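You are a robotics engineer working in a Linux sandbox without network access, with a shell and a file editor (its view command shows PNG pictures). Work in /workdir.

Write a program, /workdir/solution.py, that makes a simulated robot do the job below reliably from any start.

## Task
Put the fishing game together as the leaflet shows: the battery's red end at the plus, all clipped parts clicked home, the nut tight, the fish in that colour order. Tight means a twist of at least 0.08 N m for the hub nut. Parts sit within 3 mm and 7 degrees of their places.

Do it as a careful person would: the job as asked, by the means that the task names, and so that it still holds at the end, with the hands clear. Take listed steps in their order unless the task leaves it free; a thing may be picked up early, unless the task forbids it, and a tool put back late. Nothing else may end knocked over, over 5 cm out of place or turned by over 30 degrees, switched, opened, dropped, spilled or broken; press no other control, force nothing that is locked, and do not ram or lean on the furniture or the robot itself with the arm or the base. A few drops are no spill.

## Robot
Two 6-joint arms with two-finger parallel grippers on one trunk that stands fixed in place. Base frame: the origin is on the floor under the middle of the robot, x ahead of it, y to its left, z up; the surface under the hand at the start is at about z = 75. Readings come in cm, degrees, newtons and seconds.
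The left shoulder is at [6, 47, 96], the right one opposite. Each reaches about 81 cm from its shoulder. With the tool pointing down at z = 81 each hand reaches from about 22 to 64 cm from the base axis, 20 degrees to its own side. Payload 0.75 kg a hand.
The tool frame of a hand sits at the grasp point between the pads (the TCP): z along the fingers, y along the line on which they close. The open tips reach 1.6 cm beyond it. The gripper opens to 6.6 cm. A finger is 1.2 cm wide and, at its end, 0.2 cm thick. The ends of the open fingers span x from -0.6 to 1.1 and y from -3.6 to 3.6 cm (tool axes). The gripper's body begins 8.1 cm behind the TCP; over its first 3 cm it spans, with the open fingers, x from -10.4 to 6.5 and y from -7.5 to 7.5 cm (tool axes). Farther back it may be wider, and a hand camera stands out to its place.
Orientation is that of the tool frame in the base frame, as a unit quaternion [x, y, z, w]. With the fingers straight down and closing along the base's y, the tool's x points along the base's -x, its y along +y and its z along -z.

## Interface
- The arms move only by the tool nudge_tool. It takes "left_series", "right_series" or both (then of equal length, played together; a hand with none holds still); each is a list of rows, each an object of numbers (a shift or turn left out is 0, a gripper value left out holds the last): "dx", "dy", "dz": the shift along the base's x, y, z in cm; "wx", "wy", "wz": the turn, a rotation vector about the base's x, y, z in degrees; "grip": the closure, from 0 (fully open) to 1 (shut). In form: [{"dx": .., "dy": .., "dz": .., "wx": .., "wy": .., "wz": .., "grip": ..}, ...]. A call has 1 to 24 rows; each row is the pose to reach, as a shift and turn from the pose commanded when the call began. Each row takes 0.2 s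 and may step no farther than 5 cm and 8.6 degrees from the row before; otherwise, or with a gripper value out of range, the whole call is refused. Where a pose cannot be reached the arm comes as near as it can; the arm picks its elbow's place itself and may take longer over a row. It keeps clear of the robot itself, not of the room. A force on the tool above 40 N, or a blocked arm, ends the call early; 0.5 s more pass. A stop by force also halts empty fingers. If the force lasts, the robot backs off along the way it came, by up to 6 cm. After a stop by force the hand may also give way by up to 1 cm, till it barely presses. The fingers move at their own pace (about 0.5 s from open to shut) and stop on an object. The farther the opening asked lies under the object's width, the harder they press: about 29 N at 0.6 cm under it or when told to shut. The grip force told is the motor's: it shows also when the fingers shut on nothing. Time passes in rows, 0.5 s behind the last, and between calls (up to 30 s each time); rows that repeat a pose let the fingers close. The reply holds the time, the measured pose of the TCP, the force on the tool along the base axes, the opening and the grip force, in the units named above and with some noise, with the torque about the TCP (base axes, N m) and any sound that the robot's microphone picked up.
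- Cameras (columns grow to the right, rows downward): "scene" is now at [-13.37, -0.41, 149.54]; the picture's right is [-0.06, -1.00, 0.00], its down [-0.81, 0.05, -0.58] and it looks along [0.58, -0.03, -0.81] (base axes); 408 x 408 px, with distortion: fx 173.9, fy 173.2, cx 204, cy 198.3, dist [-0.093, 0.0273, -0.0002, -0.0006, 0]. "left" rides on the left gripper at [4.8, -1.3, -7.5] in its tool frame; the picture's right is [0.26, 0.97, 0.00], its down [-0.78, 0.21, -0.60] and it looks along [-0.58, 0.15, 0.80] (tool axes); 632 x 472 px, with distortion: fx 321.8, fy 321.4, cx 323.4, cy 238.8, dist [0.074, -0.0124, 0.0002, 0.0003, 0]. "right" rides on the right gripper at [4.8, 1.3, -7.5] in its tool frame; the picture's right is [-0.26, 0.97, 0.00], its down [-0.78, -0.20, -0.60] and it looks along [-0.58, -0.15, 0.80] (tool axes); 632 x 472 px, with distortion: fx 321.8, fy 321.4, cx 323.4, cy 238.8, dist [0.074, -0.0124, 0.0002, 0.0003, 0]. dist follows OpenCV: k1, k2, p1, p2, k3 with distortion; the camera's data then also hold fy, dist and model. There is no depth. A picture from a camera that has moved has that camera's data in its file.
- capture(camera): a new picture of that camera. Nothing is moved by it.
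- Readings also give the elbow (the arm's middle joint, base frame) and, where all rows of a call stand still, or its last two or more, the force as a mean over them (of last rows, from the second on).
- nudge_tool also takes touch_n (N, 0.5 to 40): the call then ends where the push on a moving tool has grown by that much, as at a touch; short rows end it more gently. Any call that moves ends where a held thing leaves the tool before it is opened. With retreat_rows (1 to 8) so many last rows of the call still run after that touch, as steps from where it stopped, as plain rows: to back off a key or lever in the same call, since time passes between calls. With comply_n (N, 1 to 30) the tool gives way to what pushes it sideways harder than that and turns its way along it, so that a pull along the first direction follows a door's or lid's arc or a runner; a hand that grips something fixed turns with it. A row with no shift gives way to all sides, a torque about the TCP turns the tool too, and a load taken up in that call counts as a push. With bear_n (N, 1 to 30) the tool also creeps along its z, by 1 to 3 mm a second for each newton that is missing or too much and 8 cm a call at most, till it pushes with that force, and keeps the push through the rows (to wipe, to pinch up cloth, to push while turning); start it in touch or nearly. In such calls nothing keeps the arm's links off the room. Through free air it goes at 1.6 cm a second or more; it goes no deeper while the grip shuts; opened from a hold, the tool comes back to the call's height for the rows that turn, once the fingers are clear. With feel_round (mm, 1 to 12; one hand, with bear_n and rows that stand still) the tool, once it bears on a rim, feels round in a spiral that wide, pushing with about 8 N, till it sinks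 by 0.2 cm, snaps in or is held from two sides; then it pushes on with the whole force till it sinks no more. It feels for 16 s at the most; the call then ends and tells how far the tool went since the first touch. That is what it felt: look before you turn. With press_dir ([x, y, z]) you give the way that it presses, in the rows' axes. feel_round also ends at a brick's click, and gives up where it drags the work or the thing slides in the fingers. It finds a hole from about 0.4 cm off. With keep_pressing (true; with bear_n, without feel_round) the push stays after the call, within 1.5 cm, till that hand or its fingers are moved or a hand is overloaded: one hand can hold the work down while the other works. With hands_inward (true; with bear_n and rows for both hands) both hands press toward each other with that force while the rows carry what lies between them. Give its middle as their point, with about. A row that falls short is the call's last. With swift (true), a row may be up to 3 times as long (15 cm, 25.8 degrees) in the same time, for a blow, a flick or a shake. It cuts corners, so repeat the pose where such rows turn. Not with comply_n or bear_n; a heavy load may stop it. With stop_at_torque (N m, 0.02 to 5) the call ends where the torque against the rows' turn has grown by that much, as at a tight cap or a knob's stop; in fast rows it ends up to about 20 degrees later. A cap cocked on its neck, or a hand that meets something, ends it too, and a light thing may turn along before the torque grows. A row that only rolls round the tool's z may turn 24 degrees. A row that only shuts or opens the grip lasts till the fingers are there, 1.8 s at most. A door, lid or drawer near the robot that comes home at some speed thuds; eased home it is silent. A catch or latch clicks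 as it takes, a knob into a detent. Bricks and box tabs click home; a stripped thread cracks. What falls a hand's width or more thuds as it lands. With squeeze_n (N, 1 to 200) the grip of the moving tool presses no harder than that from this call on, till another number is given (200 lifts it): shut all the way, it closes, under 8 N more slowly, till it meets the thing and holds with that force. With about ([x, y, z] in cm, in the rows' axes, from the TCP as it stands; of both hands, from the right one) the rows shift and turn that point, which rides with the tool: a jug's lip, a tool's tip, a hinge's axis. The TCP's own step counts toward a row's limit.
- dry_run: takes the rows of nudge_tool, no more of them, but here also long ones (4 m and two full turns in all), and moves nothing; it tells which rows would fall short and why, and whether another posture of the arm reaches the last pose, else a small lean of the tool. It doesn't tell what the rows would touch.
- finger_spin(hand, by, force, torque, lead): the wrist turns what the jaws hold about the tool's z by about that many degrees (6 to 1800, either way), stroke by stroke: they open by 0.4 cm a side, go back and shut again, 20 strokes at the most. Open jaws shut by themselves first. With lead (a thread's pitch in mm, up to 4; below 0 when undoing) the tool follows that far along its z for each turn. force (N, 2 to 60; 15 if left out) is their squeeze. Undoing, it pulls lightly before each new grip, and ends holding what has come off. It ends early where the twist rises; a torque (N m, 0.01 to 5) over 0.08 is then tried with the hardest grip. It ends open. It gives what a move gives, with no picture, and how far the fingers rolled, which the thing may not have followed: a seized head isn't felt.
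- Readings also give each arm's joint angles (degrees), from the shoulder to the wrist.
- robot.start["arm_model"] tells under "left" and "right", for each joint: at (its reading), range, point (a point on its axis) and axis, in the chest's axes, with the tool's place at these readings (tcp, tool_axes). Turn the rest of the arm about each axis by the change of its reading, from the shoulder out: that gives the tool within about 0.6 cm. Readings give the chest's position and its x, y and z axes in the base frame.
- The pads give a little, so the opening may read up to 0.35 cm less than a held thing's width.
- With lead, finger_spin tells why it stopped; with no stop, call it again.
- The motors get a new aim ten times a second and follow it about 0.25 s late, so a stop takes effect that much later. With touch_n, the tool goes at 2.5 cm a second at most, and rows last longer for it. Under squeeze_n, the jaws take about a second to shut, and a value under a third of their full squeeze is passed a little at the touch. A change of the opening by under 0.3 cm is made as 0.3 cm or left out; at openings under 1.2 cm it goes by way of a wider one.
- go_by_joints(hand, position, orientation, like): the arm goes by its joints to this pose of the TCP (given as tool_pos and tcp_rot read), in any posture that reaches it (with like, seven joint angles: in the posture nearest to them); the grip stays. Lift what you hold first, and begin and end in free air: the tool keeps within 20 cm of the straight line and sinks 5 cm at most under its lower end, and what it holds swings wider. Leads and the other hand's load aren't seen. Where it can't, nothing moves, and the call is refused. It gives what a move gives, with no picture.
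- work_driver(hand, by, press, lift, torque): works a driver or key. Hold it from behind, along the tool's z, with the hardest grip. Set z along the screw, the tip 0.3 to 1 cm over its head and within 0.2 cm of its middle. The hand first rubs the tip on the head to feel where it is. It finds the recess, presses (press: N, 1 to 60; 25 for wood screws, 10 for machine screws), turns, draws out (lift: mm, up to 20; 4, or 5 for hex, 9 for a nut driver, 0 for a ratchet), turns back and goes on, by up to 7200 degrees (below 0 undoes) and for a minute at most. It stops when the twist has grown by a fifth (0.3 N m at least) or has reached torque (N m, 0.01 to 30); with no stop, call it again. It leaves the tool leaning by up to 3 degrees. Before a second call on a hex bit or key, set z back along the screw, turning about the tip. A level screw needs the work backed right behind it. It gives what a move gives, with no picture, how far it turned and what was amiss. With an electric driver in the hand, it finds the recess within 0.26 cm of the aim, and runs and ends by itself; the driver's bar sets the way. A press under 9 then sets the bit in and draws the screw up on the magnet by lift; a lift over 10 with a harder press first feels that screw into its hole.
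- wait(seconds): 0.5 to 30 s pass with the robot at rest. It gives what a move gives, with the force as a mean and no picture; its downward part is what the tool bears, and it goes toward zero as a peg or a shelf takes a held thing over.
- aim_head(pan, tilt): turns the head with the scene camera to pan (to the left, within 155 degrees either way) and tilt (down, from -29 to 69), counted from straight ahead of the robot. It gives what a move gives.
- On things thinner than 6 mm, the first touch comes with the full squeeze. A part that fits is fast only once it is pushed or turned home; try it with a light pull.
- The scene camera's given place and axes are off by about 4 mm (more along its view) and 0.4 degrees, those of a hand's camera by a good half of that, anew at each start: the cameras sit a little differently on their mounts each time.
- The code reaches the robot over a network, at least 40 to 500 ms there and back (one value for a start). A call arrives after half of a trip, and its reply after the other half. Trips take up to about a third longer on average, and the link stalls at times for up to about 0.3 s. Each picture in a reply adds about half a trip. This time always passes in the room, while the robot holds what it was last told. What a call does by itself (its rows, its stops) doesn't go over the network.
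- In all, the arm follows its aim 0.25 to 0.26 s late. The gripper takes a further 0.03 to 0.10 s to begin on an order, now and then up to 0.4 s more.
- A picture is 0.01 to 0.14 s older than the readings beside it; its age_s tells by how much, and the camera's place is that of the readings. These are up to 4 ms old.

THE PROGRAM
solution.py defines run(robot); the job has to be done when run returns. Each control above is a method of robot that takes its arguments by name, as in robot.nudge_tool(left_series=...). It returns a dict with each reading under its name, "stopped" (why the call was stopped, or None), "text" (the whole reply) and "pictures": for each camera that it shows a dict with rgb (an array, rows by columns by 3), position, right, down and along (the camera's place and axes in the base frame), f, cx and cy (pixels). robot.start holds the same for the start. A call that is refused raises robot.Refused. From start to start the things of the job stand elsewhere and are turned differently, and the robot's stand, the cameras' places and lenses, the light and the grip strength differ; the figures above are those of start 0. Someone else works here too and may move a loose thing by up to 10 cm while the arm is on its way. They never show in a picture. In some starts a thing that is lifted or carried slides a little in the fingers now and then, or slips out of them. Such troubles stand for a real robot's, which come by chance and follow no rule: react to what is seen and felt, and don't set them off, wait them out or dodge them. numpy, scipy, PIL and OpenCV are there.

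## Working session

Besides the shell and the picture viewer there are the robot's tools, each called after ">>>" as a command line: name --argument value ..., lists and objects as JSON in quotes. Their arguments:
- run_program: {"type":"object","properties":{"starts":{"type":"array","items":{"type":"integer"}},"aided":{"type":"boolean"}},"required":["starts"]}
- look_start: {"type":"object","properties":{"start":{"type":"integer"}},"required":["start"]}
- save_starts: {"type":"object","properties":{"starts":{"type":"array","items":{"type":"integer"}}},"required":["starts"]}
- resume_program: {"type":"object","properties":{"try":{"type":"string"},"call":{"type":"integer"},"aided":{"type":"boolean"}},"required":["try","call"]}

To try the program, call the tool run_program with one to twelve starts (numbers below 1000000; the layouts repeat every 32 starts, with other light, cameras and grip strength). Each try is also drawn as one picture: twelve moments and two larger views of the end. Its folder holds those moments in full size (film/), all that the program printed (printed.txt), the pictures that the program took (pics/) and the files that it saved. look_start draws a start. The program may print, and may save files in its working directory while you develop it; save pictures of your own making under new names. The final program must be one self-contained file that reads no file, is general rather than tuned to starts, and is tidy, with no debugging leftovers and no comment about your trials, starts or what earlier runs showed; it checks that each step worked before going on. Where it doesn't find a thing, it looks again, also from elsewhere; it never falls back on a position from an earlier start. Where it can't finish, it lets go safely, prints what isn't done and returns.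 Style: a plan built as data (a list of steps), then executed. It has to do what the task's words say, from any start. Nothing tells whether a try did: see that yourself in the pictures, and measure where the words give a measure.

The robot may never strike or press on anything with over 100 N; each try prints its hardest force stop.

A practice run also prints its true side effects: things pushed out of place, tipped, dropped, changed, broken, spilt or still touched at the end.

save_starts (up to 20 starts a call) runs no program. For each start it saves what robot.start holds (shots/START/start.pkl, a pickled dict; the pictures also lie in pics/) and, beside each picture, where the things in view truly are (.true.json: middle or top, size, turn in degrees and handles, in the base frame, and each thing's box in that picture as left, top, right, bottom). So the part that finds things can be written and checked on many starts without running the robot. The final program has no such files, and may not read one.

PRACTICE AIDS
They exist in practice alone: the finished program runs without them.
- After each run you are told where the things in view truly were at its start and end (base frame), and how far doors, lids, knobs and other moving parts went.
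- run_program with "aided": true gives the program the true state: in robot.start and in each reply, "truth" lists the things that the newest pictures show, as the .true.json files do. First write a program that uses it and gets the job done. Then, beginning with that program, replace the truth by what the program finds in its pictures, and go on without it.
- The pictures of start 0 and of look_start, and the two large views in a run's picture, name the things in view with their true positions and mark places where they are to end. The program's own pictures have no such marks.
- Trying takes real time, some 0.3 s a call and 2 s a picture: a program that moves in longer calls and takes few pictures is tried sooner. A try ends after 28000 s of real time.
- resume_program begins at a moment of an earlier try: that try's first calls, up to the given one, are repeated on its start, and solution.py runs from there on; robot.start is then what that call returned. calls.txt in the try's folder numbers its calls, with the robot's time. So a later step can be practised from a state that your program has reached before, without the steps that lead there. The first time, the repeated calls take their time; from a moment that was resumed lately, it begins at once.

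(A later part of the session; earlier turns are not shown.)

```bash
cd /workdir && cat src/d_arm.py
```

```text
# ---------------------------------------------------------------- room to move in

class Terrain:
    """The height of everything on the table, widened by several margins."""
    CELL, CORNER, SIZE = .1, np.array([-28., -62.]), (700, 1240)
    MARGINS = .1, .4, 1.3

    def __init__(self, bodies, ground=None):
        self.heights = np.zeros(self.SIZE, np.float32) if ground is None else ground.heights.copy()
        for shape, where in bodies:
            for solid in shape.solids:
                self.add(solid, where)
        self.widened = {}

    def add(self, solid, where):
        corners = (carry(where, solid.corners)[:, :2] - self.CORNER) / self.CELL
        low = np.clip(np.floor(corners.min(0)), 0, self.SIZE).astype(int)
        high = np.clip(np.ceil(corners.max(0)) + 1, 0, self.SIZE).astype(int)
        xs, ys = (np.arange(low[k], high[k]) * self.CELL + self.CORNER[k] - where[k, 3] for k in (0, 1))
        top, bottom = np.full((len(xs), len(ys)), 99.), np.full((len(xs), len(ys)), -99.)
        for (a, b, c), d in zip(solid.planes[:, :3] @ where[:3, :3].T, solid.planes[:, 3]):
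            level = (.03 - d - a * xs[:, None] - b * ys) / (c if abs(c) > 1e-4 else 1e-4)
            top, bottom = (np.minimum(top, level), bottom) if c > -1e-4 else (top, np.maximum(bottom, level))
        patch = self.heights[low[0]:high[0], low[1]:high[1]]
        np.maximum(patch, np.where(top >= bottom, top + where[2, 3] - .03, 0), out=patch)

    def height(self, points, level=None):
        if level is not None and level not in self.widened:
            across = 2 * round(self.MARGINS[level] / self.CELL) + 1
            self.widened[level] = cv2.dilate(self.heights, cv2.getStructuringElement(cv2.MORPH_ELLIPSE, (across,) * 2))
        cells = np.clip((points[..., :2] - self.CORNER) / self.CELL + .5, 0, np.subtract(self.SIZE, 1)).astype(int)
        return (self.heights if level is None else self.widened[level])[cells[..., 0], cells[..., 1]]

    def headroom(self, poses, points, level):
        points = carry(poses, points)
        return (points[..., 2] - self.height(points, level)).min(-1)

    def hand_room(self, poses, opening, extra=0):
        """How far the hand is above what lies under it; extra widens the margins."""
        parts = zip(hand_points(round(opening, 1)), (0, .3, 1))
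        return np.min([self.headroom(poses, points, int(np.clip(level + extra, 0, 2))) - spare
                       for level, (points, spare) in enumerate(parts)], 0)


# ---------------------------------------------------------------- the arms

UPPER_ARM, FOREARM, HAND = np.array([5.955, 0, 30]), 30., 20.
LONGEST = norm(UPPER_ARM) + FOREARM
JOINT_RANGE = np.array([(-170, 170), (-95, 67), (26, 170), (-160, 160), (12, 119), (-169, 169)]) * DEG
CAMERA_MOUNTS = {1: twisted(np.array([4.77, -1.27, -7.5, -.544, -.419, 1.264])),
                 -1: twisted(np.array([4.77, 1.27, -7.52, -.449, -.583, 1.76]))}
# How far the joints' zeros, the shoulder and the camera's mount may be off at first.
ERROR_SPREAD = np.r_[np.array([1, 1, 1, 3, 3, 3]) * DEG, 2, 2, 1, np.array([.6, .6, 3]) * DEG,
                     .2, .2, .5, np.array([.2, .2, .2]) * DEG]
STIFFNESS = np.array([1.3, 4, 4, 1.3, 1.3, 1.3]) * 100 / DEG
FINE_JOINTS = [1, 3, 4, 5]


def about(axis, angles):
    """Rotations about the x (0), y (1) or z (2) axis."""
    out = np.zeros(np.shape(angles) + (3, 3))
    a, b = (axis + 1) % 3, (axis + 2) % 3
    out[..., axis, axis] = 1
    out[..., a, a] = out[..., b, b] = np.cos(angles)
    out[..., b, a] = np.sin(angles)
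    out[..., a, b] = -out[..., b, a]
    return out


def forward(q):
    """The tool's pose, seen from the shoulder."""
    q = np.moveaxis(q, -1, 0)
    upper = about(2, q[0]) @ about(1, q[1])
    fore = upper @ about(1, q[2] - np.pi / 2)
    hand = fore @ about(0, q[3]) @ about(1, q[4]) @ about(0, q[5])
    return pose(upper @ UPPER_ARM + fore[..., 0] * FOREARM + hand[..., 0] * HAND, hand @ about(1, np.pi / 2))


def triangle_angle(a, b, opposite):
    return np.arccos(np.clip((a * a + b * b - opposite ** 2) / (2 * a * b), -1, 1))


def backward(tool):
    """Joint angles for tool poses seen from the shoulder; the elbow is straight where they are out of reach."""
    wrist = tool[..., :3, 3] - HAND * tool[..., :3, 2]
    a, b, c = norm(UPPER_ARM), FOREARM, np.minimum(norm(wrist), LONGEST - 1e-6)
    rise = np.arctan2(wrist[..., 2], norm(wrist[..., :2])) + triangle_angle(a, c, b)
    crook = np.arctan2(UPPER_ARM[0], UPPER_ARM[2])
    q0, q1 = np.arctan2(wrist[..., 1], wrist[..., 0]), np.pi / 2 - rise - crook
    q2 = np.pi - triangle_angle(a, b, c) + crook
    w = about(1, np.pi / 2 - q1 - q2) @ about(2, -q0) @ tool[..., :3, :3] @ about(1, -np.pi / 2)
    return np.stack([q0, q1, q2, np.arctan2(w[..., 1, 0], -w[..., 2, 0]), np.arccos(np.clip(w[..., 0, 0], -1, 1)),
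                     np.arctan2(w[..., 0, 1], w[..., 0, 2])], -1)


def slopes_of(q):
    """The tool's shift and turn for each joint's turn, a row for each joint."""
    return gap(forward(q + 1e-5 * np.eye(6)), forward(q)) / 1e-5


def in_range(q):
    return ((q > JOINT_RANGE[:, 0]) & (q < JOINT_RANGE[:, 1])).all(-1)


def lag(q, direction):
    """How far the soft joints stay behind their command: by weight, and by friction against their direction."""
    slope = q[..., 1] + q[..., 2] - np.pi / 2
    elbow = (UPPER_ARM[0] * np.cos(q[..., 1]) + UPPER_ARM[2] * np.sin(q[..., 1])) / 30
    fore = np.cos(slope)
    hand = (fore * np.cos(q[..., 4]) - np.sin(slope) * np.cos(q[..., 3]) * np.sin(q[..., 4])) / 3
    shoulder, nothing = 3 * elbow + 2 * fore + hand, np.zeros_like(fore)
    roll = -fore * np.sin(q[..., 3]) * np.sin(q[..., 4]) / 3
    bend = (fore * np.cos(q[..., 3]) * np.cos(q[..., 4]) - np.sin(slope) * np.sin(q[..., 4])) / 3
    weight = np.stack([nothing, .47 + .232 * shoulder, .28 * (2 * fore + hand), 2 * roll, 1.35 * bend, nothing], -1)
    friction = np.array([.28, .06, .36, .09, .05, .33]) + shoulder[..., None] * np.array([0, .155, 0, 0, 0, 0])
    return (friction * direction - weight) * DEG


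def tool_rotation(yaw, lean=0., sway=0.):
    """Fingers down with the camera toward the robot, then leaning away from the camera, sideways, and turned."""
    return about(2, yaw) @ about(1, -lean) @ about(0, sway) @ np.diag([-1., 1, -1])


class Arm:
    """One arm: where its hand truly is in the work frame, and how to get it somewhere."""

    def __init__(self, robot, name, stand):
        self.robot, self.name = robot, name
        self.side = 1 if name == 'left' else -1
        self.shoulder = np.array([6, 47 * self.side, 96.])
        self.stand = stand @ pose(self.shoulder)
        self.set_errors(np.zeros(18))
        self.sightings, self.biases, self.tint = [], [np.zeros(3)], np.zeros(3, np.float32)
        self.read(robot.start)
        self.load = self.work = None
        self.anchor()

    def set_errors(self, errors):
        self.errors = errors
        self.frame = self.stand @ twisted(errors[6:12])
        self.mount = CAMERA_MOUNTS[self.side] @ twisted(errors[12:])

    def follow_base(self, where):
        """The base was seen at this pose, where the work frame has to have it at its origin."""
        self.stand = inverse(where) @ self.stand
        self.set_errors(self.errors)

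    def read(self, reply):
        """Join the rounded readings of the joints and of the tool's pose."""
        self.reply, self.opening = reply, reply[self.name + '_width']
        self.told = pose(reply[self.name + '_tool_pos'] - self.shoulder,
                         Rotation.from_quat(reply[self.name + '_tcp_rot']).as_matrix())
        joints = np.delete(reply[self.name + '_joint angles'], 2) * DEG * [-self.side, 1, 1, -self.side, 1, -self.side]
        weights = np.repeat([.07, .7], 3)
        slopes = slopes_of(joints) * weights
        joints += np.linalg.solve(slopes @ slopes.T + np.eye(6), slopes @ (gap(self.told, forward(joints)) * weights))
        self.angles = backward(shifted(forward(joints), -np.median(self.biases[-15:], 0)))

    def tool_at(self, angles):
        return self.frame @ forward(angles + self.errors[:6])

    def angles_for(self, tool):
        return backward(inverse(self.frame) @ tool) - self.errors[:6]

    @property
    def tool(self):
        return self.tool_at(self.angles)

    @property
    def tuned(self):
        return len(self.sightings) > 6

    def call(self, control, **arguments):
        """Use a control of the robot, take in its readings, and listen for the click of the part at work."""
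        try:
            self.read(getattr(self.robot, control)(**arguments))
        except self.robot.Refused as refusal:
            raise Trouble(f'{control} was refused: {refusal}') from None
        if self.work and any(sound in self.reply.get('heard', '') for sound in ('snap', 'click')):
            self.work.clicked = True
        return self.reply

    def follow(self, path, opening=None, free=True, extra=0, **options):
        """Send the joints along a path of rows, each commanded ahead by their lag. free: it ends without touch."""
        directions, last = [], self.angles
        for angles in path:
            moving = abs(angles - last) > .03 * DEG
            self.direction = np.where(moving, np.sign(angles - last), self.direction)
            last = np.where(moving, angles, last)
            directions.append(self.direction)
        arrived = self.send(path + lag(path, np.array(directions)) + extra, opening, **options)
        if arrived and free:
            self.rebase(self.doubt)
        return arrived

    def bend(self, angles, point):
        """How far the command has to lead the joints for each newton straight down at a point of the tool."""
        slopes, lever = slopes_of(angles), forward(angles)[:3, :3] @ point
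        return -(slopes[:, :3] + np.cross(slopes[:, 3:], lever)) @ self.frame[2, :3] / STIFFNESS

    def press(self, goal, force, point=PAD):
        """Go to a tool pose and push straight down there, with so many newtons at a point of the tool."""
        path = self.line(goal, .25)
        forces = np.r_[np.zeros(len(path)), np.linspace(0, force, int(force / 5) + 2)[1:], force]
        path = path[np.minimum(np.arange(len(forces)), len(path) - 1)]
        return self.follow(path, free=False, extra=np.outer(forces, self.bend(path[-1], point)))

    def relax(self, opening=None, **options):
        """Command the pose that the hand has, so that it neither pushes nor creeps."""
        self.direction = np.zeros(6)
        self.send([self.angles + lag(self.angles, 0)], opening, **options)

    def anchor(self):
        """Relax by an absolute command, after which the command is known exactly."""
        self.direction = np.zeros(6)
        self.rebase()
        tool, self.doubt = forward(self.aim), .35
        self.call('go_by_joints', hand=self.name, like=self.reply[self.name + '_joint angles'],
                  position=(tool[:3, 3] + self.shoulder + np.median(self.biases[-15:], 0)).tolist(),
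                  orientation=Rotation.from_matrix(tool[:3, :3]).as_quat().tolist())

    def send(self, aims, opening=None, **options):
        """Command these joint angles row by row; False if the arm fell short or made a stop that was asked for."""
        corners = np.array([self.aim, *aims])
        steps = gap(forward(corners[1:]), forward(corners[:-1]))
        counts = np.maximum(norm(steps[:, :3]) / 4.5, norm(steps[:, 3:]) / (8 * DEG)).astype(int) + 1
        aims = np.concatenate([np.linspace(a, b, count + 1)[1:] for a, b, count in zip(corners, corners[1:], counts)])
        for first in range(0, len(aims), 24):
            steps = gap(forward(aims[first:first + 24]), forward(self.aim)) / np.repeat([1, DEG], 3)
            rows = [dict(zip(('dx', 'dy', 'dz', 'wx', 'wy', 'wz'), step)) for step in steps.tolist()]
            if opening is not None:
                rows = [dict(row, grip=float(np.clip(1 - opening / WIDEST, 0, 1))) for row in rows]
            self.call('nudge_tool', **{self.name + '_series': rows}, **options)
            self.aim = aims[first + len(rows) - 1]
            stopped = self.reply['stopped']
            if stopped or 'out of reach' in self.reply['text']:
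                print('  STOP', stopped, [l for l in self.reply['text'].splitlines() if 'reach' in l], file=LOG)
                self.anchor()
                if stopped and not options.keys() & {'stop_at_torque', 'touch_n'}:
                    raise Trouble(f'the {self.name} arm {stopped}')
                return False
        return True

    def miss(self, goal, point):
        """From a point that rides with the tool to where it would be with the tool at the goal."""
        return (carry(goal, point[None]) - carry(self.tool, point[None]))[0]

    def line(self, goal, step):
        """Rows straight to a tool pose."""
        start = self.tool
        shift, twist = goal[:3, 3] - start[:3, 3], turn_vector(goal[:3, :3] @ start[:3, :3].T)
        count = int(max(norm(shift) / step, norm(twist) / (5 * DEG)) + .99) or 1
        return self.angles_for(np.array([shifted(spun(start, twist * k / count), shift * k / count)
                                         for k in range(1, count + 1)]))

    def glide(self, goal, step=1., opening=None, **options):
        return self.follow(self.line(goal, step), opening, **options)

    def fine_turns(self, angles, point, shift, roll=0.):
        """The turns of the joints that shift a point of the tool and roll it. Only the shoulder's pitch and the
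        wrist take part: the other joints stick and jump, so they are left at rest."""
        tool, slopes = self.tool_at(angles), slopes_of(angles + self.errors[:6])[FINE_JOINTS]
        shifts, turns = slopes[:, :3] @ self.frame[:3, :3].T, slopes[:, 3:] @ self.frame[:3, :3].T
        out = np.zeros(6)
        out[FINE_JOINTS] = np.linalg.solve(np.c_[shifts + np.cross(turns, tool[:3, :3] @ point), turns @ tool[:3, 2]].T,
                                           np.r_[shift, roll])
        return out

    def inch(self, goal, point, way=Z, **options):
        """Bring a point of the tool exactly to where the goal has it: first across this way, then along it."""
        path, end, drop = [self.angles], carry(goal, point[None])[0], self.miss(goal, point) @ way
        for share in np.linspace(1, 0, int(abs(drop) / .25) + 2)[1:]:
            tool = self.tool_at(path[-1])
            shift = end - share * drop * way - carry(tool, point[None])[0]
            path.append(path[-1] + self.fine_turns(path[-1], point, shift, gap(goal, tool)[3:] @ tool[:3, 2]))
        self.direction[[0, 2]] = 0
        return self.follow(np.array(path[1:]), **options)

    def rub(self, shift, point):
        """Shift a point of the tool slowly, and keep the push that it has."""
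        self.send(self.aim + np.linspace(0, self.fine_turns(self.angles, point, shift), 4)[1:])

    def approach(self, goal, point):
        """Come down to a tool pose in steps that get finer."""
        self.glide(shifted(goal, .7 * Z), .5)
        for height in (.3, 0):
            self.inch(shifted(goal, height * Z), point)

    def grip(self, opening, **options):
        """Move the fingers while the arm rests."""
        if self.direction.any():
            self.relax(opening, **options)
        self.send([self.aim], opening, **options)

    def twist(self):
        """The mean torque that the wrist bears against a clockwise turn about the vertical, with its own friction."""
        torques = [self.call('wait', seconds=.5)[self.name + '_torque'] for _ in range(2)]
        print([round(float(t @ self.told[:3, 2] / self.told[2, 2]), 2) for t in torques], end='', file=LOG)
        return np.mean(torques, 0) @ self.told[:3, 2] / self.told[2, 2]

    def rebase(self, share=1):
        """The joints tell where the command stands: believe them by this share, and less so the next time."""
        told = self.angles + lag(self.angles, self.direction)
        self.aim = told if share == 1 else self.aim + share * (told - self.aim)
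        self.doubt = max(share / (1 + share), .35)

    def paced(self, corners, stride=3.5):
        """Rows along a line through these joint angles, easing in and out."""
        corners = np.array(corners)
        shares = np.linspace(0, len(corners) - 1, 20 * len(corners))

        def along(at):
            return np.stack([np.interp(at, np.arange(len(corners)), column) for column in corners.T], -1)

        tools = forward(along(shares))
        turns = Rotation.from_matrix(tools[1:, :3, :3] @ tools[:-1, :3, :3].transpose(0, 2, 1)).magnitude()
        effort = np.maximum(norm(np.diff(tools[:, :3, 3], axis=0)) / stride, turns / (6.3 * DEG))
        effort = np.r_[0, np.cumsum(effort + 1e-9)]
        count = int(effort[-1] + 2.5)
        speeds = np.minimum(np.minimum(np.arange(1, count + 1) / 1.5, np.arange(count, 0, -1) / 2.5), 1)
        return along(np.interp(np.cumsum(speeds) / speeds.sum() * effort[-1], effort, shares))

    def raised(self, angles, height):
        """The same hand higher up, drawn in as far as the reach demands."""
        tool = shifted(forward(angles), Z * height)
        wrist = tool[:3, 3] - HAND * tool[:3, 2]
        excess = norm(wrist[:2]) - np.sqrt(max((LONGEST - 1) ** 2 - wrist[2] ** 2, 1))
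        return backward(shifted(tool, -max(excess, 0) * unit(wrist * [1, 1, 0]))) if height else angles

    def travel(self, goal, terrain, load=None, opening=None):
        """Go to these joint angles over everything in the way; load: points of a held thing in the tool frame."""
        def clear(angles):
            tools, widths = self.tool_at(angles), (self.opening, opening or self.opening)
            room = np.minimum(*(terrain.hand_room(tools, width, 2) for width in widths))
            return (room if load is None else np.minimum(room, terrain.headroom(tools, load, 2))).min() > 1.2

        lifts = [next((h for h in range(12) if clear(self.raised(end, h))), 12) for end in (self.angles, goal)]
        for extra in (0, 1.5, 3, 5, 8, 12, 18):
            tops = [self.raised(end, lift + extra) for end, lift in zip((self.angles, goal), lifts)]
            if clear(np.linspace(*tops, 40)):
                break
        path = self.paced([self.angles, *tops, goal])
        if not (self.follow(path, opening) or self.follow(self.paced([self.angles, tops[1], goal]), opening)):
            raise Trouble(f'the {self.name} arm does not get where it should')

    def picture(self):
        """A view from the hand's camera, with the fingers masked out."""
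        shot = self.robot.capture(camera=self.name)['pictures'][self.name]
        told = shifted(camera_pose(shot), -self.shoulder) @ inverse(CAMERA_MOUNTS[self.side])
        if angle_between(told[:3, 2], self.told[:3, 2]) < .15 * DEG:
            self.biases.append(self.told[:3, 3] - told[:3, 3])
        view = View(shot, None, self.tint)
        self.angles = backward(told)
        view.arm, view.angles = self, self.angles
        self.place(view)
        view.where, placed = self.mount, view.where
        for side, span in itertools.product((1, -1), zip(FINGER[:-1, 0], FINGER[1:, 0])):
            corners = [(x, side * y, z) for z in span for x, y in itertools.product(*finger_section(z, self.opening))]
            outline = cv2.convexHull(view.project(np.array(corners)).clip(-4000, 4000).astype(np.int32))
            cv2.fillConvexPoly(view.open, outline, 0)
        view.open, view.where = cv2.erode(view.open, np.ones((7, 7), np.uint8)), placed
        return view

    def place(self, view):
        view.where = self.tool_at(view.angles) @ self.mount

    def sight(self, view, fit):
        """Take in where a picture showed the base, and work out the arm's errors anew."""
        information = fit.firmness @ np.linalg.inv(np.eye(6) + leeway(.02, .03) @ fit.firmness)
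        values, vectors = np.linalg.eigh(information)
        self.sightings.append((view.angles, view.where, fit.where, (vectors * np.sqrt(values.clip(0))).T))
        angles, assumed, seen, roots = map(np.array, zip(*self.sightings))

        def misfits(errors):
            self.set_errors(errors)
            expected = assumed @ inverse(self.tool_at(angles) @ self.mount)
            return np.r_[(roots @ gap(expected, seen)[..., None]).ravel(), errors / ERROR_SPREAD]

        loss = 'cauchy' if self.tuned else 'linear'
        self.set_errors(least_squares(misfits, self.errors, x_scale=ERROR_SPREAD, loss=loss, f_scale=3, max_nfev=8).x)
        self.place(view)

    def viewpoint(self, target, yaw, lean, distance, terrain, sway=0):
        """Joint angles for looking at the target, as nearly as can be from the side asked for."""
        offsets = np.array(list(itertools.product(range(-90, 91, 15), range(-30, 51, 8), (1, .85, 1.15, 1.35, 1.6))))
        tools = pose(rotation=tool_rotation(yaw + offsets[:, 0] * DEG, lean + offsets[:, 1] * DEG, sway))
        cameras = tools @ self.mount
        sight = unit(cameras[:, :3, :3] @ [0, -.3, 1])
        tools = shifted(tools, target - cameras[:, :3, 3] - distance * offsets[:, 2:] * sight)
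        angles = self.angles_for(tools)
        cost = (offsets[:, 0] / 30) ** 2 + (offsets[:, 1] / 15) ** 2 + (np.log(offsets[:, 2]) / .2) ** 2
        for k in np.argsort(cost):
            if in_range(angles[k]) and terrain.hand_room(tools[k], WIDEST, 2) > 1.5:
                return angles[k]
        return None

    def bearing(self, point):
        """The direction in which the arm reaches toward a point."""
        offset = point - self.frame[:3, 3]
        return np.arctan2(offset[1], offset[0])
```

```bash
cd /workdir && cat src/f_bench.py && cat t37.py && cat calls.py
```

```text
# ---------------------------------------------------------------- the bench

PARKED = np.array([0, -25, 95, 0, 100, 0]) * DEG
# Looks: x and y of the target, turn from the arm's bearing, lean, sway, distance. The left arm mirrors the first set.
BASE_LOOKS = [(0, -3, -40, 0, 0, 30), (0, -6, 15, -15, 0, 26), (-2, -4, 70, 0, 15, 23), (-4, -4, 125, -20, 0, 22),
              (0, -4, 30, 25, -15, 22), (2, 0, -20, 30, 15, 25), (-4, -3, -75, 15, -15, 21),
              (-6, -2, -125, -15, 0, 22), (-10, -4, -40, -35, 0, 22)]
SIDE_LOOKS = {'right': [(-13, -22, -45, -10, 0, 25), (-14, -36, -20, -10, 0, 24), (-8, -30, -15, -10, 0, 23),
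                        (3, -34, -80, -40, 0, 23), (22, -33, 35, -40, 0, 22), (2, -38, 100, 20, 0, 30)],
              'left': [(-18, 6, -10, -10, 0, 30), (-16, 12, -40, -10, 0, 24), (-8, 40, -100, 15, 0, 29),
                       (-14, 28, 30, -20, 0, 22), (0, 30, 65, -40, 0, 25), (-16, 20, 90, -10, 0, 22)]}
# Turn, lean and sway of the looks round one thing.
ROUND_LOOKS = [(-60, 0, -15), (0, -20, 0), (60, 0, 15)]
# Parts whose pose is hard to tell from afar.
FICKLE = 'cog', 'nut', 'motor'
UNKNOWN = Shape([box((-18, 28), (-55, 50), (0, 6), WOOD)], 20)
TABLE_TOP = np.array([-20, -54, 0]), np.array([32, 54, 9])


def find_base(shot):
    """The robot's pose in the work frame, roughly, from a picture of the head's camera."""
    view = View(shot, camera_pose(shot))
    xs, ys = np.arange(10, 90, .5), np.arange(-45, 45, .5)
    plane = np.stack(np.meshgrid(xs, ys, [75 + BASE_TOP], indexing='ij'), -1)[:, :, 0]
    features = view.features(view.colours(view.project(plane)))
    blue, label = likeness(features, BLUE), likeness(features, LABEL)
    patch = np.stack(np.meshgrid(*[np.arange(-20, 20.1, .5)] * 2, [0], indexing='ij'), -1)[:, :, 0]
    best = (.45, None)
    for yaw in np.arange(-30, 31, 3) * DEG:
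        local = patch @ turn(Z * yaw)
        inside, near = ((abs(local[..., :2]) < half).all(-1) for half in ([10.4, 13.5], [14, 17]))
        sticker = (abs(local[..., :2] - [-5.5, -9]) < [1.5, 3.5]).all(-1)
        score = (cv2.filter2D(blue, -1, inside / inside.sum() - (near & ~inside) / (near & ~inside).sum())
                 + cv2.filter2D(label, -1, .2 * sticker / sticker.sum()))
        row, column = np.unravel_index(score.argmax(), score.shape)
        if score.max() > best[0]:
            best = score.max(), inverse(pose((xs[row], ys[column], 75), turn(Z * yaw)))
    return best[1]


class Bench:
    """The two arms, and what they know of the things on the table."""

    def __init__(self, robot, wanted):
        self.robot, self.wanted, self.parts = robot, wanted, []
        stand = self.find_stand()
        self.arms = [Arm(robot, name, stand) for name in ('right', 'left')]
        self.fixed = [(BOARD, np.eye(4)), (BASE, np.eye(4)), (FITTINGS, np.eye(4))]
        self.ground = Terrain(self.fixed + [(CLUTTER, np.eye(4)), (PLATFORM, stand)])

    def find_stand(self):
        """Where the robot stands. If the base is not seen at once, the arms make way and the head looks about."""
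        stand = find_base(self.robot.start['pictures']['scene'])
        for pan, tilt in ((0, 52), (15, 45), (-15, 45), (0, 62)):
            if stand is not None:
                break
            for name in ('right', 'left'):
                arm = Arm(self.robot, name, np.eye(4))
                arm.follow(arm.paced([arm.angles, PARKED]))
            self.robot.aim_head(pan=pan, tilt=tilt)
            stand = find_base(self.robot.capture(camera='scene')['pictures']['scene'])
        if stand is None:
            raise Trouble('the base of the game is not to be seen')
        return stand

    def terrain(self, *without):
        return Terrain([part.body for part in self.parts if part not in without], self.ground)

    def cover(self):
        """The terrain, with room for the parts that have not been found."""
        return Terrain([(UNKNOWN, np.eye(4))] * bool(self.missing()), self.terrain())

    def missing(self):
        return list((Counter(self.wanted) - Counter(part.kind for part in self.parts)).elements())

    def around(self, part):
        """What may hide the part or lie behind it."""
        return self.fixed + [other.body for other in self.parts
                             if other is not part and norm(other.place - part.place) < 14]

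    def park(self, arm):
        if abs(arm.angles - PARKED).max() > 3 * DEG:
            arm.travel(PARKED, self.cover())

    def make_way(self, arm):
        self.park(self.arms[arm is self.arms[0]])

    def look(self, arm, looks, height=2):
        """Take pictures, one for each look that the arm can reach."""
        self.make_way(arm)
        terrain = self.cover()
        for x, y, yaw, lean, sway, distance in looks:
            target = np.array([x, y, height])
            angles = arm.viewpoint(target, arm.bearing(target) + yaw * DEG, lean * DEG, distance, terrain, sway * DEG)
            if angles is not None:
                arm.travel(angles, terrain)
                yield arm.picture()

    def look_round(self, point, distance):
        arm = min(self.arms, key=lambda arm: norm(arm.frame[:3, 3] - point))
        return list(self.look(arm, [(*point[:2], *look, distance) for look in ROUND_LOOKS], point[2]))

    def check_base(self, view):
        """Tune the arm's errors on the base, as far as the picture shows it."""
        count = len(view.arm.sightings)
        spread, reaches = ((leeway(4, 5), (60, 30, 15, 8, 4, 3)) if count < 3 else
                           (leeway(1.5, 2), (30, 15, 8, 4, 3)) if count < 7 else (leeway(.5, .8), (8, 4, 3)))
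        fit = fit_pose(BASE, np.eye(4), [view], spread, reaches, self.fixed[::2], 500)
        print(view.arm.name[0], round(fit.score, 2), end='; ', file=LOG)
        if fit.score > .2:
            view.arm.sight(view, fit)

    def find_tint(self, arm, views):
        """A camera's colour cast, by the board's wood."""
        pixels = np.stack(np.meshgrid(np.arange(10., 630, 20), np.arange(10., 470, 20)), -1).reshape(-1, 2)
        samples = [view.colours(pixels)[view.shows(pixels) & (paint == WOOD)] for view in views
                   for _, paint, _ in [cast(self.fixed, view.where[:3, 3], view.rays(pixels))]]
        arm.tint[:2] = np.median(colour_features(np.concatenate(samples)), 0)[:2] - [.165, -.33]

    def survey(self, turn_by):
        """Pictures of the whole table. They also tune an arm that has not seen enough of the base yet."""
        views = []
        for arm in self.arms:
            mirror = np.array([1, 0, -1, 1, -1, 1] if arm.name == 'left' else [1] * 6)
            looks = np.r_[BASE_LOOKS * mirror, SIDE_LOOKS[arm.name]] + [0, 0, turn_by, 0, 0, 0]
            tuning, own = not arm.tuned, []
            for view in self.look(arm, looks):
                own.append(view)
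                if tuning:
                    self.check_base(view)
            if tuning and arm.tuned:
                for view in own:
                    arm.place(view)
                self.find_tint(arm, own)
            views += own * arm.tuned
        return views

    def look_closer(self, one):
        """What close pictures show at and about a part that was sighted."""
        mark, reach = carry(one.where, one.kind.mark[None])[0], np.array([one.kind.marks.radius + 3] * 2 + [4])
        views = self.look_round(mark, 15 + one.kind.span)
        near = sightings(self.missing(), views, mark - reach, mark + reach, self.fixed, self.parts)
        if views and not any(other.kind is one.kind and other.score > SURE for other in near):
            near.append(sighting(one.kind, [one.where], views, self.around(one)))
        for other in near:
            if other.kind is one.kind and one.score > SURE and norm(other.place - one.place) < .6:
                other.score = max(other.score, (other.score + one.score) / 2)
        print('closer', one.kind.name, one.place.round(1), round(one.score, 2), len(views), [(p.kind.name, p.place.round(1).tolist(), round(float(p.score), 2)) for p in near if p.score > .15], file=LOG)
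        DEBUG('closer', one, views)
        return near

    def spot(self, views, low, high):
        """Add the missing parts that these views show in a box. Doubtful and small ones get a closer look first."""
        seen, likely = sightings(self.missing(), views, low, high, self.fixed, self.parts), []
        self.parts += [one for one in pick(seen, self.missing(), self.parts, SURE) if one.kind.name not in FICKLE]
        for _ in range(3):
            for one in pick(seen, self.missing(), self.parts, .15):
                if pick([one], self.missing(), self.parts, 0):
                    near = self.look_closer(one)
                    self.parts += pick(near, self.missing(), self.parts, SURE)
                    seen, likely = [other for other in seen if norm(other.place - one.place) > 2], likely + near
        self.parts += pick(likely, self.missing(), self.parts, .27)
        DEBUG('stock', self, views)

    def take_stock(self, kinds, near=None):
        """Find the missing parts of these kinds: about where one was last, then all over the table, and again from
        elsewhere."""
        if near is not None:
            near = np.r_[near[:2], 2]
            self.spot(self.look_round(near, 32), *np.clip([near - 14, near + 14], *TABLE_TOP))
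        for turn_by in (0, 35, -35):
            if set(kinds) & set(self.missing()) or not all(arm.tuned for arm in self.arms):
                self.spot(self.survey(turn_by), *TABLE_TOP)
        if not all(arm.tuned for arm in self.arms):
            raise Trouble('the hand cameras do not see the base')


from snap import *
R=Run(sys.argv[1]); t0,t1=float(sys.argv[2]),float(sys.argv[3]); names=sys.argv[4:]
for n,(c,k,r) in enumerate(R.L):
    if t0<r.get('time',0)<t1:
        T=r.get('truth') or []; b=[t for t in T if t['name']=='game base']
        print(n,c[:6],r['time'],r.get('left_force'),r.get('heard',''),[(t['centre'],t['tilt'],t['yaw'],t.get('foot_top_z')) for t in T if t['name'] in names])
"""calls.py RUN t0 t1 [arm] : short list of the calls between two times"""
import sys,rec,numpy as np
np.set_printoptions(precision=2,suppress=True,linewidth=200)
L=rec.load(sys.argv[1]); a,b=map(float,sys.argv[2:4]); t=0
for i,(n,k,r) in enumerate(L):
    t=r.get('time',t)
    if a<=t<=b:
        h='left' if 'left_series' in k or k.get('hand')=='left' or k.get('camera')=='left' else 'right'
        rows=k.get(h+'_series',[]); last=rows[-1] if rows else {}
        print(i,n[:5],h[0],t,len(rows),np.array([last.get(x,0) for x in('dx','dy','dz')]),round(last.get('grip',-1),2),{x:y for x,y in k.items() if 'series' not in x and x not in('like','position','orientation','hand','camera')} or '',r.get(h+'_tool_pos',''),r.get(h+'_force',''),r.get(h+'_width',''),r.get(h+'_grasp_force',''),r.get('heard',''),r.get('stopped') or '')
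```

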